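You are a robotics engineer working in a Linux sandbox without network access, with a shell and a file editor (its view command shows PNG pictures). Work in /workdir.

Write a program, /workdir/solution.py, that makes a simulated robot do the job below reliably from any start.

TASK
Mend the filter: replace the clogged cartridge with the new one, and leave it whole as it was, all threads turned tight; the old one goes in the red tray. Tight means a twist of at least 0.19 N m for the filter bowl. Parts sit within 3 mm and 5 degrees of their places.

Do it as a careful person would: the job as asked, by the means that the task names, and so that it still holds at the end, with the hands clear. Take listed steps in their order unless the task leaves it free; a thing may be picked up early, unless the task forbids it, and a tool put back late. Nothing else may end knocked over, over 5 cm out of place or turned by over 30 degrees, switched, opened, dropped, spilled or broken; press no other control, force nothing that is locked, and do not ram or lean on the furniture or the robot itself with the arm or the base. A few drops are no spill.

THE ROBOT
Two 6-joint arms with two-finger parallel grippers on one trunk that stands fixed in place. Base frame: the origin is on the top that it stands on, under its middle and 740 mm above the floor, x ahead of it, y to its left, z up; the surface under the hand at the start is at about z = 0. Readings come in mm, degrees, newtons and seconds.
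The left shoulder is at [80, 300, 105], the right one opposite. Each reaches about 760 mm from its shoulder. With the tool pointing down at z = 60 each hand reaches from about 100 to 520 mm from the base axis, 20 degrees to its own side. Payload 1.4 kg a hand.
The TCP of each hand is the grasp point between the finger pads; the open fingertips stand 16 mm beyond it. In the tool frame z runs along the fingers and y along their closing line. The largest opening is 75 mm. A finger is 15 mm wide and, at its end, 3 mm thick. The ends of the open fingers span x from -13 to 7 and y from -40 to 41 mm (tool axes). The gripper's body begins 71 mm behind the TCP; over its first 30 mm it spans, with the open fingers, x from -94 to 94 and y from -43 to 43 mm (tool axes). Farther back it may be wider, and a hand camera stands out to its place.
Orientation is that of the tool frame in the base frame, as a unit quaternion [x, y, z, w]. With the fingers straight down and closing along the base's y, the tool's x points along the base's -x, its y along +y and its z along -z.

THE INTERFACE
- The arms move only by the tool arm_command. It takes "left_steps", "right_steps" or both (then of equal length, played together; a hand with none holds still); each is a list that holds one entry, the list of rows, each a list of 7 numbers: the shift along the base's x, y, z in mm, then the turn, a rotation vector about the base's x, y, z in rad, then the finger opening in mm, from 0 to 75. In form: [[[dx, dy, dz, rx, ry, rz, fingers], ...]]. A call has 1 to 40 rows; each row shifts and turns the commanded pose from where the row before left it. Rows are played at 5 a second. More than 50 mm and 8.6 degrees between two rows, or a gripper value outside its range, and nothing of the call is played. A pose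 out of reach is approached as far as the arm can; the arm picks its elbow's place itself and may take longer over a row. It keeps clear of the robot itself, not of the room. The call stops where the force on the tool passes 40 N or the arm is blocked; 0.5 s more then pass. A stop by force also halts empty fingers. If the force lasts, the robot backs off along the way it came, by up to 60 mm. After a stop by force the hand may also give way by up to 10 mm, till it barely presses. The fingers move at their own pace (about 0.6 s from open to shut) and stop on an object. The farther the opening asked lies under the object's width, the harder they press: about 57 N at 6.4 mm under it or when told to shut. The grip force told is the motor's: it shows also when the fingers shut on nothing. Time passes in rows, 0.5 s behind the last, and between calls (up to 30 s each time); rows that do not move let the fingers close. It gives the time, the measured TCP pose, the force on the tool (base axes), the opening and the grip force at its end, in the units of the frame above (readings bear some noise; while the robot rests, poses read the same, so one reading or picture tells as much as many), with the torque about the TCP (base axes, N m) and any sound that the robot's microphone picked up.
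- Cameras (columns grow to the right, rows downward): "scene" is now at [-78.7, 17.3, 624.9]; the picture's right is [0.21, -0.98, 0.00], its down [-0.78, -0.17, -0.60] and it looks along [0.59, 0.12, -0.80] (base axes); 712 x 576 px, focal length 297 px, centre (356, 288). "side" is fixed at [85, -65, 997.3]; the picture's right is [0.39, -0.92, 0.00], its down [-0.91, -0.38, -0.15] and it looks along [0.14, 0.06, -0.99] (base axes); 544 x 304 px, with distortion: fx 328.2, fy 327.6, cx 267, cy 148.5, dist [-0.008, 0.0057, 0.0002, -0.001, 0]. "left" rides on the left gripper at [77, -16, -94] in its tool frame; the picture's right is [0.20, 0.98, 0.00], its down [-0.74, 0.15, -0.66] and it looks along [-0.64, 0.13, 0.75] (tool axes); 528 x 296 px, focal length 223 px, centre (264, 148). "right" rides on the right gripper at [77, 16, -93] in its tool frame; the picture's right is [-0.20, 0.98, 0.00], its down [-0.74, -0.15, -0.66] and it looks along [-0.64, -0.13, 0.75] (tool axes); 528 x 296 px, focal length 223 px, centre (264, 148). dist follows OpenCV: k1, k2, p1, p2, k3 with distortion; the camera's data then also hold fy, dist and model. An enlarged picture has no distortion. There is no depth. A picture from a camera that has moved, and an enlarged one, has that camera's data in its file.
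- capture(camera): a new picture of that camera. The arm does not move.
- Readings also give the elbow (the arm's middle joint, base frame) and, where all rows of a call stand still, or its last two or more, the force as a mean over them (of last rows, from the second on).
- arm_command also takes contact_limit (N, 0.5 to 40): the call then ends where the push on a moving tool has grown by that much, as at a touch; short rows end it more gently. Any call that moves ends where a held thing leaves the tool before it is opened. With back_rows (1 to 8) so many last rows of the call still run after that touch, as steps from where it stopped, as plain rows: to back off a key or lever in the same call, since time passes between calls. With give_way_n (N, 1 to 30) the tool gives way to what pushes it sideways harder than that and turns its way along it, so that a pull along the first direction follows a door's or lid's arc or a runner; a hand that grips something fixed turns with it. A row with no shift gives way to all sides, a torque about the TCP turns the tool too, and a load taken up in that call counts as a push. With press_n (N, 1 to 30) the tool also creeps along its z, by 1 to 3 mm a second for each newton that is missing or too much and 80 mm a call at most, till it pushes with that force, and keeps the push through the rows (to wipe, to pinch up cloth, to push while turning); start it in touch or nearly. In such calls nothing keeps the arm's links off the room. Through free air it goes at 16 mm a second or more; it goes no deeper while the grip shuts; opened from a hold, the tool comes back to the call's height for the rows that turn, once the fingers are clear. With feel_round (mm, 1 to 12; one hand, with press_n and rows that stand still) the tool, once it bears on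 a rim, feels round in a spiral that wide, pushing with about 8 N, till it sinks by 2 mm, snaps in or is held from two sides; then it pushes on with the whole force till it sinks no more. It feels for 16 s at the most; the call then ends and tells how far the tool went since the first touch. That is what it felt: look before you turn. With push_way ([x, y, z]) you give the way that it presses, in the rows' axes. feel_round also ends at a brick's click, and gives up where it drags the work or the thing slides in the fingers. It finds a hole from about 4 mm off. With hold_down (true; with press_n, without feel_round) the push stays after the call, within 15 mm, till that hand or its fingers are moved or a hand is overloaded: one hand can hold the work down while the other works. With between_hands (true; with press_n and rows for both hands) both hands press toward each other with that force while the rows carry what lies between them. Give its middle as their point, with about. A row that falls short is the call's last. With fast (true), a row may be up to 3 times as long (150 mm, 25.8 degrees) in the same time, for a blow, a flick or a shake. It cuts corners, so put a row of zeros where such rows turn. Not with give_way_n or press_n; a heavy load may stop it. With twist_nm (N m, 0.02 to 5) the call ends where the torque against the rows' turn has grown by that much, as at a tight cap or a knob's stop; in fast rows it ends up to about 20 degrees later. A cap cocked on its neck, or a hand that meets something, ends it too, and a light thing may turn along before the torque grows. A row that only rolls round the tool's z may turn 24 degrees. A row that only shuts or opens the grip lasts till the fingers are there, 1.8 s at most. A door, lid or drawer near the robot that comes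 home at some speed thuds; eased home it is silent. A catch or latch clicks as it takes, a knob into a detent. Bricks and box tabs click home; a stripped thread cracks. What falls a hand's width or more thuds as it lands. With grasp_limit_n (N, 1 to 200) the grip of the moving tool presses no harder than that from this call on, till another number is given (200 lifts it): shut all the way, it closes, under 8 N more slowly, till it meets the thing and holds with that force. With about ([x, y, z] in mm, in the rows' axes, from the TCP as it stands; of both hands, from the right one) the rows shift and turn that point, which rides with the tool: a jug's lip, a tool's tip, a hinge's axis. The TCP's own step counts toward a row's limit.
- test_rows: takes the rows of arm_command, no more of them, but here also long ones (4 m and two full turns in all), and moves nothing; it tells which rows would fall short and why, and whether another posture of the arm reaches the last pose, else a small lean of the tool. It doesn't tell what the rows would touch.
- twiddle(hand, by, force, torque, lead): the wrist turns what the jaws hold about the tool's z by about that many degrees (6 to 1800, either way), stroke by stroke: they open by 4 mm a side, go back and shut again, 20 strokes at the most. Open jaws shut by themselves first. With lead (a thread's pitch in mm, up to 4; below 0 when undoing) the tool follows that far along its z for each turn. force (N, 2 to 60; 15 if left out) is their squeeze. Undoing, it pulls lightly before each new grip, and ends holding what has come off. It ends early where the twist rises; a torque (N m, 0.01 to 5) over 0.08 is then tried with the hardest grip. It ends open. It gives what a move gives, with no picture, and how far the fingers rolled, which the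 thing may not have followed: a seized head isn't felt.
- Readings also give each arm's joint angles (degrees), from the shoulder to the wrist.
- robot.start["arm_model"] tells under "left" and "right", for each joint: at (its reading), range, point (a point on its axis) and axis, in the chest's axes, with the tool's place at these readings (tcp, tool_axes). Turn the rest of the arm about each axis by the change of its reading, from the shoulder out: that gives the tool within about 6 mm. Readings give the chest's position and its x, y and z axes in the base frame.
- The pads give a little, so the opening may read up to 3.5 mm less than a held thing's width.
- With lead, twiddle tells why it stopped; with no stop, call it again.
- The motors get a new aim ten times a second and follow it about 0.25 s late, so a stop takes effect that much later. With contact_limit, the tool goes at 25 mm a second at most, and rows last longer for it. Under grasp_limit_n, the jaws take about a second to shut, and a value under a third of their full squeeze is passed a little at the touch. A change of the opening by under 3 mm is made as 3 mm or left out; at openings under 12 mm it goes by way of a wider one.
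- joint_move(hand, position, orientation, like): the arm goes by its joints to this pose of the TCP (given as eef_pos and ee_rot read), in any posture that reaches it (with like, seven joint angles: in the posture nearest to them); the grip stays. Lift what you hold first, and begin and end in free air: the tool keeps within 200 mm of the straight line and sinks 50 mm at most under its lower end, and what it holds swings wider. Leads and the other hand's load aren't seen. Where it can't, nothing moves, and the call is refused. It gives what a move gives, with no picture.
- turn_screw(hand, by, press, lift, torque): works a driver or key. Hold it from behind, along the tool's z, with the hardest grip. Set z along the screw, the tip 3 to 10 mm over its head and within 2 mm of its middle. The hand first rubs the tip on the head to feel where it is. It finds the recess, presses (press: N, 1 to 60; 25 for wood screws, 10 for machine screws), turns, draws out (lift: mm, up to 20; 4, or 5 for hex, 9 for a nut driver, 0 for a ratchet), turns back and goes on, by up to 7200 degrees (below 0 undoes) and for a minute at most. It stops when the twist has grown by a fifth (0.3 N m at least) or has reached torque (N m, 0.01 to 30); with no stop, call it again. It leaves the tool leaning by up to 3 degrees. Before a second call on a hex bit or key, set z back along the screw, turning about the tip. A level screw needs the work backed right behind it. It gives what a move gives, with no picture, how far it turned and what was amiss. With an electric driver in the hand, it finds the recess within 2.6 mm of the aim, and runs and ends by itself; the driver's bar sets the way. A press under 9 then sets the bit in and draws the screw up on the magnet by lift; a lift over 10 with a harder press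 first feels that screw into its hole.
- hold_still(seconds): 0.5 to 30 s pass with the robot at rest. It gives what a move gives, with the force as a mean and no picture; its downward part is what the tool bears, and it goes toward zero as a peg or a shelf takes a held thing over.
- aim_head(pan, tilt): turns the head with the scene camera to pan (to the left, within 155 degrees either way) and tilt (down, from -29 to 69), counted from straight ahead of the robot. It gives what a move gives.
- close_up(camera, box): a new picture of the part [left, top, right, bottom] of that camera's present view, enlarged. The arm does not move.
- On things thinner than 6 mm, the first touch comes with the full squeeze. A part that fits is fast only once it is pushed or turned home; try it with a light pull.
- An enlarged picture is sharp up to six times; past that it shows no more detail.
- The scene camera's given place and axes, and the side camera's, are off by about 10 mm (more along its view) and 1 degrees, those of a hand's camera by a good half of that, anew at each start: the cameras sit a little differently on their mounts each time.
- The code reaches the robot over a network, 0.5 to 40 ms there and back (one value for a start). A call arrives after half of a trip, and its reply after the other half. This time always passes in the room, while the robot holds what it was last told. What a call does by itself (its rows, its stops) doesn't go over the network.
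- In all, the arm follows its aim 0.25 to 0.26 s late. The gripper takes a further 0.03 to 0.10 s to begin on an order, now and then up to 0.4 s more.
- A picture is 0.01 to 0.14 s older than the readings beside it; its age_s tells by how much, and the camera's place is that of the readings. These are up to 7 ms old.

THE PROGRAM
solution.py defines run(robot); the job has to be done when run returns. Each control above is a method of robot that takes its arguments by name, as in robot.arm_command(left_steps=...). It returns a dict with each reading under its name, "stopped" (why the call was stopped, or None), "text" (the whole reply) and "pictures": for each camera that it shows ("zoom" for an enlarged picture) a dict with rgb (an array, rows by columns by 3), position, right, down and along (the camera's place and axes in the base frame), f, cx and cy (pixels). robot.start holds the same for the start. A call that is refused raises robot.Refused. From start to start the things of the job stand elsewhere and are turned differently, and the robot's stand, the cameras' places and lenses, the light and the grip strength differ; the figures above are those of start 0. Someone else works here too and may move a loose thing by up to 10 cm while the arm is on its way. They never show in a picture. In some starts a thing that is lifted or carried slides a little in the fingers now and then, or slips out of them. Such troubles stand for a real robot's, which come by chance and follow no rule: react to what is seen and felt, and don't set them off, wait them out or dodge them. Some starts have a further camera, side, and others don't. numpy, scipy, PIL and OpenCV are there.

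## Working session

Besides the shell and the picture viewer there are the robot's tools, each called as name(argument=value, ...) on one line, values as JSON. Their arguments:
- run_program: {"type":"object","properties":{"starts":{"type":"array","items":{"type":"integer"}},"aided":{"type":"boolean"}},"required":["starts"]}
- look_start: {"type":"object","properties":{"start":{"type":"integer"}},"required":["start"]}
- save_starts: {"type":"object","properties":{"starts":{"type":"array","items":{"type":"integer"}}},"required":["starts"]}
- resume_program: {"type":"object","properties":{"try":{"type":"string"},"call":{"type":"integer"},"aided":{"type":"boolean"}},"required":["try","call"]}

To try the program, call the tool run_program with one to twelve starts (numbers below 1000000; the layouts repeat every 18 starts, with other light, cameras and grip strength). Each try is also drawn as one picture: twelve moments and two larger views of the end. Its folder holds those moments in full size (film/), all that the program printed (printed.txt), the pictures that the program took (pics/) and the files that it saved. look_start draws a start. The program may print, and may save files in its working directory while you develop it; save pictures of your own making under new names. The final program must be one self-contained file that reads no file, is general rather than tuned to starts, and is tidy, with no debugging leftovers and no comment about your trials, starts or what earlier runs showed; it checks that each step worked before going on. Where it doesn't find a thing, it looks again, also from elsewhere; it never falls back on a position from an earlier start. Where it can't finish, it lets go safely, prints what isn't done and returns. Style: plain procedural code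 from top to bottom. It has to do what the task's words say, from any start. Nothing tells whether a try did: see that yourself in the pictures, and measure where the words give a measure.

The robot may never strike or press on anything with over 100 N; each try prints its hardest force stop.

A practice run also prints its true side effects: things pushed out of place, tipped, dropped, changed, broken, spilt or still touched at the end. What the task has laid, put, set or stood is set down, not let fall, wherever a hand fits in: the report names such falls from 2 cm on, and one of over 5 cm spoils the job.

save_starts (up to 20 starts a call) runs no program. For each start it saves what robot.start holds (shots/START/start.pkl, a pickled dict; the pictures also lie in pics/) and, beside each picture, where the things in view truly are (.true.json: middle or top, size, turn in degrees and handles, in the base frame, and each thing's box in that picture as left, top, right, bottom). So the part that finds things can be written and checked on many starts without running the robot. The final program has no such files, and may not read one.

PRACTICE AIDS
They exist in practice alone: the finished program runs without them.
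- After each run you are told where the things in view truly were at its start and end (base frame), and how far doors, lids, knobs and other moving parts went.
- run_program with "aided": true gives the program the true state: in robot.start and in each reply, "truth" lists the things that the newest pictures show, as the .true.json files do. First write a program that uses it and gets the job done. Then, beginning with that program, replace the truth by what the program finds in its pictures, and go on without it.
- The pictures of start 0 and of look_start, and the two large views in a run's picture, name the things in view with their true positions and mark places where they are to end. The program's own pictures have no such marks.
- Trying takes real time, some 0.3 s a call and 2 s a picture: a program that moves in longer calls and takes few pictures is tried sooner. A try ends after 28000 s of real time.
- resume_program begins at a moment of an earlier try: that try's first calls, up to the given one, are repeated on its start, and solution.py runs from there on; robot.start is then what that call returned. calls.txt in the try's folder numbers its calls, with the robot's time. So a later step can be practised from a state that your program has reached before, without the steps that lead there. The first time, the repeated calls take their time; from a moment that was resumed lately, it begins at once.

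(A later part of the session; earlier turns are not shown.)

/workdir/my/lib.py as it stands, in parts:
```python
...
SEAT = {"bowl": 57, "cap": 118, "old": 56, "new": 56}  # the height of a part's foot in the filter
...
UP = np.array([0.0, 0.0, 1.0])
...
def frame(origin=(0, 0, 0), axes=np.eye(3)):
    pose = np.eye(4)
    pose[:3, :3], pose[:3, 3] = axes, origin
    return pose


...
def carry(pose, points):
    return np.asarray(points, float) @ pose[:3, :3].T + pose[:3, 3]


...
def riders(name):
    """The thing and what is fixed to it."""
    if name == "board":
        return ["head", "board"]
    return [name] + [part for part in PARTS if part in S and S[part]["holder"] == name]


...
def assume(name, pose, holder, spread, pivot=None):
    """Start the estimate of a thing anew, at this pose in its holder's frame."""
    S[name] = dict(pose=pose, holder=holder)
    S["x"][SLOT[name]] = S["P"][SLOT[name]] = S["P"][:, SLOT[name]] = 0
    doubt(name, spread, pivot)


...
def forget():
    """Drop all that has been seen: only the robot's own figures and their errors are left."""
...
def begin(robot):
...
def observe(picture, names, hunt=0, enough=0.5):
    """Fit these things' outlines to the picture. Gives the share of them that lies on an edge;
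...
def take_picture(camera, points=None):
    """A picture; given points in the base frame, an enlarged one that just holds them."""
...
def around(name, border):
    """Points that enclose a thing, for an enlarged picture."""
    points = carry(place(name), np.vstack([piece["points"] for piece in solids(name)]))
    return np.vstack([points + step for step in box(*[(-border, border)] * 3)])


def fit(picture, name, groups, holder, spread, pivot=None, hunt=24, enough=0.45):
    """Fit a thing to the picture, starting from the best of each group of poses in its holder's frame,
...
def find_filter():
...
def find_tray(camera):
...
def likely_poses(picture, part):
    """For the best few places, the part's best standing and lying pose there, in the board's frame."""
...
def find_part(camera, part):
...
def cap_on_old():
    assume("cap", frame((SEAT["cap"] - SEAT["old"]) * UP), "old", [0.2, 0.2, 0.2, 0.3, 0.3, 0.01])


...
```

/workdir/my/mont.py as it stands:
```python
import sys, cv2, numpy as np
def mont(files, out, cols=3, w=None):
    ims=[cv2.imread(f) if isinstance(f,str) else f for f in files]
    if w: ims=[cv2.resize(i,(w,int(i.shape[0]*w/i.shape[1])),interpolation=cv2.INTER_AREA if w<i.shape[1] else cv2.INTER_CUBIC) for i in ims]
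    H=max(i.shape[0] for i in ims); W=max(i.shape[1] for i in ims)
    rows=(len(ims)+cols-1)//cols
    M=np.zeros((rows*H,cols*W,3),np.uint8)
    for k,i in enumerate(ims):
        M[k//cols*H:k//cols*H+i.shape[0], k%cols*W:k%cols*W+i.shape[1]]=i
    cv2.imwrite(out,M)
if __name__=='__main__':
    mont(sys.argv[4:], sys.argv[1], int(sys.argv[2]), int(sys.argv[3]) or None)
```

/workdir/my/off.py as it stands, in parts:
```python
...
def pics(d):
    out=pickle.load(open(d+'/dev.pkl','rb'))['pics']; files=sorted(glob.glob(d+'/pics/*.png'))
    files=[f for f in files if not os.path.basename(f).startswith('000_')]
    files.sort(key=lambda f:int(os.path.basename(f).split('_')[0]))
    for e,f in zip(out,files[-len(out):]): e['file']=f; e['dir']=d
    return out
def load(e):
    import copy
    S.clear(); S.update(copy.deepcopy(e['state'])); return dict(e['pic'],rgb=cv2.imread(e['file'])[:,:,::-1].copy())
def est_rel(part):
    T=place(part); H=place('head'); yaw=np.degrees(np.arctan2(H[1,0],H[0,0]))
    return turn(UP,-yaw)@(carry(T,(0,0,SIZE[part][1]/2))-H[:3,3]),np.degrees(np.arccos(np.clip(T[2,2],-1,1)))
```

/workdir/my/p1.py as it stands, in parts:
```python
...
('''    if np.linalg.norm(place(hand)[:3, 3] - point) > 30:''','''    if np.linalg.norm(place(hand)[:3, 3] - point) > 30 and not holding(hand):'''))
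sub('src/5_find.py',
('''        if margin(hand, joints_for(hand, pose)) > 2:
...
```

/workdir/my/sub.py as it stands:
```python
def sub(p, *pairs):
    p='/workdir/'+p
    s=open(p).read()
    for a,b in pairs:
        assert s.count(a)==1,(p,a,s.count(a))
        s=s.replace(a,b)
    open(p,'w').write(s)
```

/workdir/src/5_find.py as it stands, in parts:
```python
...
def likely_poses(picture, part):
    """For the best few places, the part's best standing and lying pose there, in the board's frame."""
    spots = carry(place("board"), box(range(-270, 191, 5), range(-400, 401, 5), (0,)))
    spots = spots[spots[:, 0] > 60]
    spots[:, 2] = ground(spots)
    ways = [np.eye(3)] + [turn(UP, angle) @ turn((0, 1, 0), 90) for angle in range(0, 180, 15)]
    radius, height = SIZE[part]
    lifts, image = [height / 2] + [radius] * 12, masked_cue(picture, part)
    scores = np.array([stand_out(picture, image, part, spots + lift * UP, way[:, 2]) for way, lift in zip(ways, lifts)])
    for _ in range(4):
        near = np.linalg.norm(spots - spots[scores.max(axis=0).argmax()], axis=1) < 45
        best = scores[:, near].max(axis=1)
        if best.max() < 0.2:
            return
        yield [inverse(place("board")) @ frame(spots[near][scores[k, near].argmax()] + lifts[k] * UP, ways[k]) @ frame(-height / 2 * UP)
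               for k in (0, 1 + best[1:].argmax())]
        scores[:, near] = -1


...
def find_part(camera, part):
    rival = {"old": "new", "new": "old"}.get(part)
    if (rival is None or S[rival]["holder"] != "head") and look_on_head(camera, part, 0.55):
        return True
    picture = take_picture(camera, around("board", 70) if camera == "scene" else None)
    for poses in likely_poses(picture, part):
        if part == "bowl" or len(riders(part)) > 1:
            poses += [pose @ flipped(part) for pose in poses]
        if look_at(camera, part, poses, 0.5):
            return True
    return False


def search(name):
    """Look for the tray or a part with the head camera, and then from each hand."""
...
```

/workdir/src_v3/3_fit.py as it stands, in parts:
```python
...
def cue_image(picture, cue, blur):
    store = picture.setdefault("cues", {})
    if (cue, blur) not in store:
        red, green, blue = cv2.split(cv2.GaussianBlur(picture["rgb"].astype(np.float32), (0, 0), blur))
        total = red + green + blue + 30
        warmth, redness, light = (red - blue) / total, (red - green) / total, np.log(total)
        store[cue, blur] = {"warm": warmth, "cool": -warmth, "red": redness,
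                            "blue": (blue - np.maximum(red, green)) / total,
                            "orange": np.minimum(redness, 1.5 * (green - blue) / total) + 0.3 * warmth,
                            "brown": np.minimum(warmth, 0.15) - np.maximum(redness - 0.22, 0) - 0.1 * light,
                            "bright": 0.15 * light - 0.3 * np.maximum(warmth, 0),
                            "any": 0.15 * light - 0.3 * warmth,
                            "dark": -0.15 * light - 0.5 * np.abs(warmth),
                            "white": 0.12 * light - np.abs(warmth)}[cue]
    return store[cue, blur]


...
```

View /workdir/my/m.png

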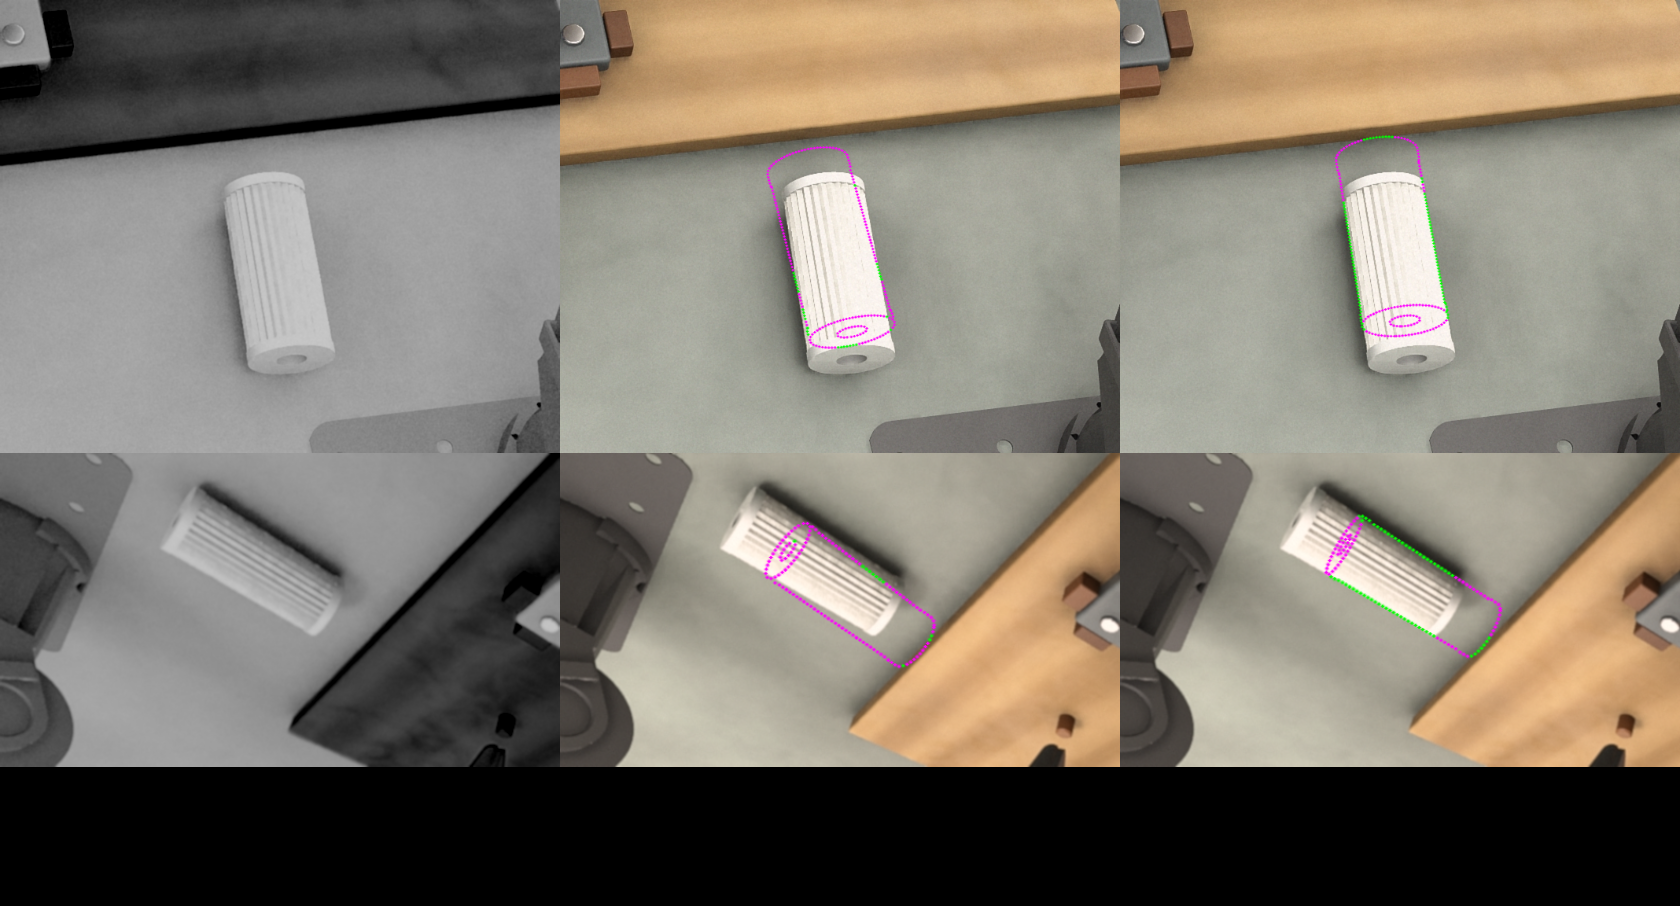

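```bash
cd /workdir/my; cat t8.py; ls ../runs; ls ../shots | wc -l; du -sh ../runs
```

```text
from off import *
class R:
    def __init__(s,st): s.start=st
    def capture(s,camera): return dict(pictures={camera:dict(s.start['pictures'][camera])})
    def close_up(s,camera,box):
        p=dict(s.start['pictures'][camera]); k=p['rgb'].shape[1]/(box[2]-box[0]); H,W=p['rgb'].shape[:2]
        p['rgb']=cv2.warpAffine(p['rgb'],np.array([[k,0,(.5-box[0])*k-.5],[0,k,(.5-box[1])*k-.5]]),(W,H),flags=cv2.INTER_CUBIC); p['f']*=k; p['cx']=(p['cx']-box[0])*k; p['cy']=(p['cy']-box[1])*k
        return dict(pictures=dict(zoom=p))
if __name__=='__main__':
  for d in sorted(glob.glob('shots/*')):
    st=pickle.load(open(d+'/start.pkl','rb')); T={t['name']:t for t in json.load(open(d+'/pics/000_scene.true.json'))['things']}
    begin(R(st)); t=time.time()
    try:
        find_filter(); find_tray(); H=place('head')
        f=[round(observe(dict(S["first"][hand], camera=hand + " camera"), [hand], hunt=14),2) for hand in HANDS]
        print(d,(H[:3,3]-T['filter head']['centre'])[:2],round(np.degrees(np.arctan2(H[1,0],H[0,0])),1),(inverse(H)@place('tray'))[:2,3],*f,round(time.time()-t,1))
    except Trouble as e: print(d,e)
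002_start0
004_start0
005_start0
006_start0
007_start0
008_start0
009_start0
010_start1
010_start10
010_start2
010_start7
011_start0
011_start1
012_start0
012_start1
013_start1
014_start1
015_start1
016_start1
017_start1
018_start15
018_start3
018_start5
018_start7
019_start0
019_start1
019_start10
019_start11
019_start13
019_start2
019_start4
019_start5
019_start6
019_start7
019_start8
019_start9
020_start2
021_start2
022_start11
023_start0
024_start4
025_start5
026_start5
027_start5
028_start5
029_start5
030_start5
031_start2
032_start13
032_start2
032_start5
032_start7
032_start8
032_start9
38
1.5G	../runs
```

```bash
cd /workdir/my; cat > t51.py <<'E'
from off import *
import re,copy
from multiprocessing import Pool
g=fit.__globals__; _cue=cue_image
def cue2(picture,cue,blur):
    if cue!='white' or MODE==0: return _cue(picture,cue,blur)
    st=picture.setdefault('cues',{})
    if ('w2',blur) not in st:
        red,green,blue=cv2.split(cv2.GaussianBlur(picture["rgb"].astype(np.float32),(0,0),blur)); total=red+green+blue+30; w=np.abs(red-blue)/total; l=np.log(total)
        st['w2',blur]={1:0.15*l-0.13*np.tanh(w/0.13),2:0.18*l-0.1*np.tanh(w/0.1),3:0.2*l-0.5*w}[MODE]
    return st['w2',blur]
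g['cue_image']=cue2
def job(d):
    global MODE
    P=pics(d); E={e['n']:i for i,e in enumerate(P)}; out=[]
    ns=sorted({int(m[1]) for m in re.finditer(r"observe (\d+) \w+ \['new'\]",open(d+'/log.txt').read())})
    for n in ns:
        e=P[E[n]]; f=e['stack'][-1]
        if 'find_part' in e['stack'] or 'new cartridge' not in e['truth'] or 'filter head' not in e['truth']: continue
        t=np.array(e['truth']['new cartridge']['centre'])-np.array(e['truth']['filter head']['centre'])*(1,1,0); row=[]
        for MODE in range(4):
            p=load(e); g['take_picture']=lambda *a:p; cam=p['camera'].split()[0]; sh=[]
            ob=observe
            def o2(*a,**k): r=ob(*a,**k); sh.append(r); return r
            g['observe']=o2
            try:
                {'look_at':look_at,'look_in_hand':look_in_hand,'look_on_head':look_on_head}[f](cam,'new')
                row.append((max(sh),np.linalg.norm(est_rel('new')[0]-t)))
            except Exception as x: row.append((np.nan,np.nan))
            g['observe']=ob
        out.append((d[-10:],n,f,cam,row))
    return out
if __name__=='__main__':
    R=sum(Pool(2).map(job,glob.glob('/workdir/runs/019*')+glob.glob('/workdir/runs/032*')),[])
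    for f in('look_at','look_in_hand','look_on_head'):
        A=np.array([r[4] for r in R if r[2]==f]); print(f,len(A)); np.set_printoptions(precision=2)
        print(' share mean',np.nanmean(A[:,:,0],0),'p10',np.nanpercentile(A[:,:,0],10,axis=0),'err median',np.nanmedian(A[:,:,1],0),'p90',np.nanpercentile(A[:,:,1],90,axis=0))
    for r in R:
        if np.nanmin(np.array(r[4])[:,0])<.6: print(r[:4],np.array(r[4]).T.ravel())
E
OMP_NUM_THREADS=1 python3 t51.py 2>&1 | tail -40
```

```text
/workdir/my/t51.py:39: RuntimeWarning: All-NaN slice encountered
  if np.nanmin(np.array(r[4])[:,0])<.6: print(r[:4],np.array(r[4]).T.ravel())
look_at 121
 share mean [0.92 0.88 0.86 0.89] p10 [0.87 0.81 0.79 0.84] err median [2.16 2.12 2.11 2.2 ] p90 [3.08 2.92 2.9  3.05]
look_in_hand 32
 share mean [0.81 0.82 0.81 0.81] p10 [0.75 0.76 0.75 0.75] err median [1.81 1.52 1.56 1.7 ] p90 [2.54 2.41 2.42 2.61]
look_on_head 12
 share mean [0.77 0.75 0.75 0.79] p10 [0.68 0.65 0.66 0.71] err median [1.88 1.75 1.73 1.78] p90 [2.16 2.18 1.99 2.06]
('32_start13', 245, 'look_in_hand', 'right') [0.53 0.77 0.51 0.59 2.02 2.17 1.99 5.01]
('032_start7', 202, 'look_at', 'scene') [  0.     0.     0.     0.   835.22 835.22 835.22 835.22]
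```

```bash
cd /workdir/my; cat > t52.py <<'E'
import t51
from t51 import *
from t8 import R
def one(a):
    d,mode=a; t51.MODE=mode
    st=pickle.load(open(d+'/start.pkl','rb')); T={t['name']:t for t in json.load(open(d+'/pics/000_scene.true.json'))['things']}
    begin(R(st)); forget(); find_filter()
    for part in ("bowl","old"): assume(part,frame(SEAT[part]*UP),"head",[.3]*6)
    cap_on_old(); find_tray('scene'); sh=[]; ob=observe
    def o2(*a,**k): r=ob(*a,**k); sh.append(r); return r
    g['observe']=o2; ok=find_part('scene','new'); g['observe']=ob
    if 'new cartridge' not in T: return (np.nan,np.nan)
    t=np.array(T['new cartridge']['centre'])-np.array(T['filter head']['centre'])*(1,1,0)
    return (max(sh or [0]),np.linalg.norm(est_rel('new')[0]-t) if ok else 99)
if __name__=='__main__':
    np.set_printoptions(precision=2)
    d='/workdir/runs/032_start13'; E={e['n']:e for e in pics(d)}; tp=take_picture
    for n,m in((27,26),(34,33),(71,70)):
        for mode in range(4):
            t51.MODE=mode; p0=load(E[m]); poses=next(likely_poses(p0,'new')); p=load(E[n])
            assume('new',poses[1],'board',[6,6,.5,.7,.7,6],carry(poses[0],35*UP)); e0=est_rel('new')[0]
            print(n,mode,e0,round(observe(p,['new'],36,0.0),2),est_rel('new')[0])
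    D=sorted(glob.glob('/workdir/shots/*')); A=np.array(Pool(2).map(one,[(d,m) for d in D for m in (0,1,3)])).reshape(len(D),3,2)
    print(np.nanmean(A[:,:,0],0),np.nanmedian(A[:,:,1],0))
    for d,a in zip(D,A):
        if a[:,0].min()<.6 or a[:,1].max()>6: print(d,a.T.ravel())
E
OMP_NUM_THREADS=1 python3 t52.py 2>&1 | tail -40
```

```text
71 3 [-145.93 -149.52   16.  ] 0.91 [-151.83 -149.63   16.14]
[0.42 0.44 0.45] [99. 99. 99.]
/workdir/shots/0 [ 0.43  0.45  0.45 99.   99.   99.  ]
/workdir/shots/1 [ 0.47  0.43  0.42 99.   99.   99.  ]
/workdir/shots/10 [ 0.38  0.47  0.45 99.   99.   99.  ]
/workdir/shots/1001 [0.51 0.54 0.54 2.05 1.55 1.95]
/workdir/shots/11 [  0.47   0.54   0.65  99.     1.88 594.27]
/workdir/shots/12 [ 0.51  0.47  0.52  2.58 99.    2.62]
/workdir/shots/123456 [0.58 0.61 0.58 2.66 2.59 2.6 ]
/workdir/shots/13 [ 0.25  0.26  0.29 99.   99.   99.  ]
/workdir/shots/14 [ 0.48  0.43  0.43 99.   99.   99.  ]
/workdir/shots/15 [ 0.35  0.38  0.38 99.   99.   99.  ]
/workdir/shots/16 [ 0.49  0.5   0.51 99.   99.    2.07]
/workdir/shots/17 [ 0.45  0.52  0.45 99.    2.1  99.  ]
/workdir/shots/18 [ 0.47  0.55  0.53 99.    1.91  1.96]
/workdir/shots/19 [0.51 0.52 0.5  2.5  2.35 2.46]
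/workdir/shots/2 [0.51 0.55 0.5  2.77 2.25 2.52]
/workdir/shots/20 [0.53 0.54 0.56 2.09 1.88 1.93]
/workdir/shots/2002 [ 0.45  0.48  0.47 99.   99.   99.  ]
/workdir/shots/21 [ 0.33  0.34  0.38 99.   99.   99.  ]
/workdir/shots/3 [ 0.28  0.39  0.38 99.   99.   99.  ]
/workdir/shots/3003 [ 0.46  0.36  0.37 99.   99.   99.  ]
/workdir/shots/31 [ 0.41  0.41  0.4  99.   99.   99.  ]
/workdir/shots/39 [ 0.37  0.45  0.45 99.   99.   99.  ]
/workdir/shots/4 [ 0.37  0.38  0.33 99.   99.   99.  ]
/workdir/shots/4004 [ 0.29  0.36  0.37 99.   99.   99.  ]
/workdir/shots/49 [ 0.32  0.33  0.36 99.   99.   99.  ]
/workdir/shots/5 [ 0.43  0.47  0.44 99.   99.   99.  ]
/workdir/shots/5005 [ 0.5   0.45  0.47  2.06 99.   99.  ]
/workdir/shots/57 [ 0.23  0.38  0.42 99.   99.   99.  ]
/workdir/shots/6 [ 0.48  0.44  0.45 99.   99.   99.  ]
/workdir/shots/60006 [0.51 0.53 0.54 3.23 3.26 3.33]
/workdir/shots/654321 [ 0.24  0.33  0.36 99.   99.   99.  ]
/workdir/shots/67 [ 0.31  0.35  0.35 99.   99.   99.  ]
/workdir/shots/7 [ 0.46  0.44  0.43 99.   99.   99.  ]
/workdir/shots/70007 [ 0.44  0.51  0.49 99.   20.42 99.  ]
/workdir/shots/8 [ 0.29  0.31  0.32 99.   99.   99.  ]
/workdir/shots/80008 [0.52 0.54 0.54 1.55 1.29 1.3 ]
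/workdir/shots/9 [ 0.4   0.4   0.43 99.   99.   99.  ]
/workdir/shots/900009 [ 0.44  0.41  0.44 99.   99.   99.  ]
```

```bash
cd /workdir/my; cat > t52.py <<'E'
import t51
from t51 import *
from t8 import R
def one(a):
    d,mode=a; t51.MODE=mode
    st=pickle.load(open(d+'/start.pkl','rb')); T={t['name']:t for t in json.load(open(d+'/pics/000_scene.true.json'))['things']}
    begin(R(st)); forget(); find_filter()
    for part in ("bowl","old"): assume(part,frame(SEAT[part]*UP),"head",[.3]*6)
    cap_on_old(); find_tray('scene')
    if 'new cartridge' not in T: return (np.nan,np.nan)
    t=np.array(T['new cartridge']['centre'])-np.array(T['filter head']['centre'])*(1,1,0); k=int(T['new cartridge']['tilt']>45)
    best=(9,99)
    for i,poses in enumerate(likely_poses(take_picture('scene',around('board',70)),'new')):
        assume('new',poses[k],'board',[1]*6); e=np.linalg.norm(est_rel('new')[0]-t)
        if e<best[1]: best=(i,e)
    return best
if __name__=='__main__':
    np.set_printoptions(precision=1)
    d='/workdir/runs/032_start13'; E={e['n']:e for e in pics(d)}; tp=take_picture
    for n,m in((27,26),(34,33),(71,70)):
        for mode in range(4):
            t51.MODE=mode; p0=load(E[m]); poses=next(likely_poses(p0,'new')); p=load(E[n])
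            assume('new',poses[1],'board',[6,6,.5,.7,.7,6],carry(poses[0],35*UP)); e0=est_rel('new')[0]
            print(n,mode,e0,round(observe(p,['new'],36,0.0),2),est_rel('new')[0])
    D=sorted(glob.glob('/workdir/shots/*')); A=np.array(Pool(2).map(one,[(d,m) for d in D for m in (0,1,3)])).reshape(len(D),3,2)
    print(np.nanmean(A[:,:,0],0),np.nanmedian(A[:,:,1],0))
    for d,a in zip(D,A):
        if a[:,0].max()>0 or a[:,1].max()>7: print(d,a.T.ravel())
E
OMP_NUM_THREADS=1 python3 t52.py 2>&1 | tail -40
```

```text
27 0 [-140.7 -149.7   16. ] 0.42 [-136.3 -151.2   16.1]
27 1 [-140.7 -149.7   16. ] 0.89 [-151.5 -149.9   16.1]
27 2 [-140.7 -149.7   16. ] 0.9 [-151.5 -149.9   16.1]
27 3 [-140.7 -149.7   16. ] 0.9 [-151.5 -149.9   16.1]
34 0 [-130.8 -159.5   16. ] 0.46 [-132.  -151.9   16. ]
34 1 [-150.8 -154.5   16. ] 0.84 [-151.6 -148.6   16.2]
34 2 [-150.8 -154.5   16. ] 0.84 [-151.6 -148.6   16.2]
34 3 [-150.8 -154.5   16. ] 0.84 [-151.5 -148.6   16.2]
71 0 [-145.9 -149.5   16. ] 0.9 [-151.8 -149.6   16.1]
71 1 [-145.9 -149.5   16. ] 0.9 [-151.8 -149.6   16.1]
71 2 [-145.9 -149.5   16. ] 0.91 [-151.8 -149.6   16.1]
71 3 [-145.9 -149.5   16. ] 0.91 [-151.8 -149.6   16.1]
[0.  0.2 0.2] [3.6 3.6 3.7]
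/workdir/shots/15 [ 0.   0.   0.  19.5 25.2 19.5]
/workdir/shots/21 [0.  0.  0.  9.9 9.9 5.4]
/workdir/shots/3 [0.  0.  0.  9.9 5.5 5.5]
/workdir/shots/3003 [ 1.   9.   9.   4.3 99.  99. ]
/workdir/shots/39 [0.  0.  0.  9.6 5.1 5.1]
/workdir/shots/57 [0.  0.  0.  9.8 5.2 5.2]
/workdir/shots/654321 [ 0.   0.   0.  10.   5.5  5.5]
/workdir/shots/67 [0.  0.  0.  9.1 1.  1. ]
/workdir/shots/7 [0.  0.  0.  2.8 2.8 7.3]
/workdir/shots/70007 [ 0.   0.   0.  21.6 21.6 21.6]
```

```bash
cd /workdir; cat my/sub.py; cat > my/p2.py <<'E'
from sub import sub
sub('src/3_fit.py',('"white": 0.12 * light - np.abs(warmth)}','"white": 0.2 * light - 0.5 * np.abs(warmth)}'))
sub('src/5_find.py',('''    for _ in range(4):
        near =''','''    for _ in range(6):
        near ='''),
('''        if part == "bowl" or len(riders(part)) > 1:
''','''        poses += [poses[1] @ frame(shift * UP) for shift in (-10, 10)]
        if part == "bowl" or len(riders(part)) > 1:
'''))
E
PYTHONPATH=my python3 my/p2.py && python3 my/build.py -; cat > my/sum.py <<'E'
import sys,glob,re
for d in sorted(glob.glob(f'/workdir/runs/{sys.argv[1]}*'),key=lambda d:int(d.split('start')[1])):
    L=open(d+'/log.txt').read().split('\n'); out=[]; cur=None; last=None
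    for l in L:
        m=re.match(r'\[(\d+) ([\d.]+)\]',l)
        if not m:
            if l.strip(): out.append('!'+l.strip()[:80])
            continue
        n=int(m[1])
        if '> fit_part' in l: cur=l.split()[4]; out.append(f'{n}:{cur}'); 
        elif re.search(r'> (screw_down|take_stock|stand_up|unscrew|remove_cap)',l):
            out.append(f'{n}:'+l.split()[3]); cur=cur if 'stand_up' in l else None
        elif cur and re.search(r"observe \d+ \w+ \['head', 'board'\]",l): out[-1]+='.'
        elif 'TROUBLE' in l and l.split('TROUBLE')[1]!=last: last=l.split('TROUBLE')[1]; out.append(f'\n     {n} <<{last[:75]}>>')
        elif 'STOPPED' in l and 'torque grew' not in l and 'held thing' not in l: out.append(f'\n     {n} STOP {l[-140:-50]}')
        if 'TROUBLE' not in l: last=None
    s=int(d.split('start')[1]); print(s,f'(L{s%18})',' '.join(out))
E
python3 my/sum.py 032
```

```text
def sub(p, *pairs):
    p='/workdir/'+p
    s=open(p).read()
    for a,b in pairs:
        assert s.count(a)==1,(p,a,s.count(a))
        s=s.replace(a,b)
    open(p,'w').write(s)
2 (L2) 27:unscrew 118:remove_cap 181:new... 208:cap... 247:bowl... 277:screw_down 344:take_stock
5 (L5) 27:unscrew 130:remove_cap 192:new... 225:cap... 260:bowl... 290:screw_down 355:take_stock
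7 (L7) 27:unscrew 118:remove_cap 181:new. 
     193 << stopped in row 6 (right hand): the held thing left the tool; the commanded>> 193:take_stock 205:new 205:stand_up...... 275:cap.... 321:bowl... 355:screw_down 419:take_stock
8 (L8) 27:unscrew 128:remove_cap 190:new... 216:cap. 
     228 << stopped in row 4 (right hand): the held thing left the tool; the commanded>> 228:take_stock 240:cap... 277:bowl... 305:screw_down 371:take_stock
9 (L9) 27:unscrew 125:remove_cap 186:new... 212:cap. 
     216 << the cap is not where it was>> 216:take_stock 227:cap... 270:bowl... 300:screw_down 365:take_stock
13 (L13) 
     45 << the new cartridge was not found>> 71:unscrew 171:remove_cap 233:new 233:stand_up....... 319:cap.... 372:bowl... 402:screw_down 470:take_stock
```

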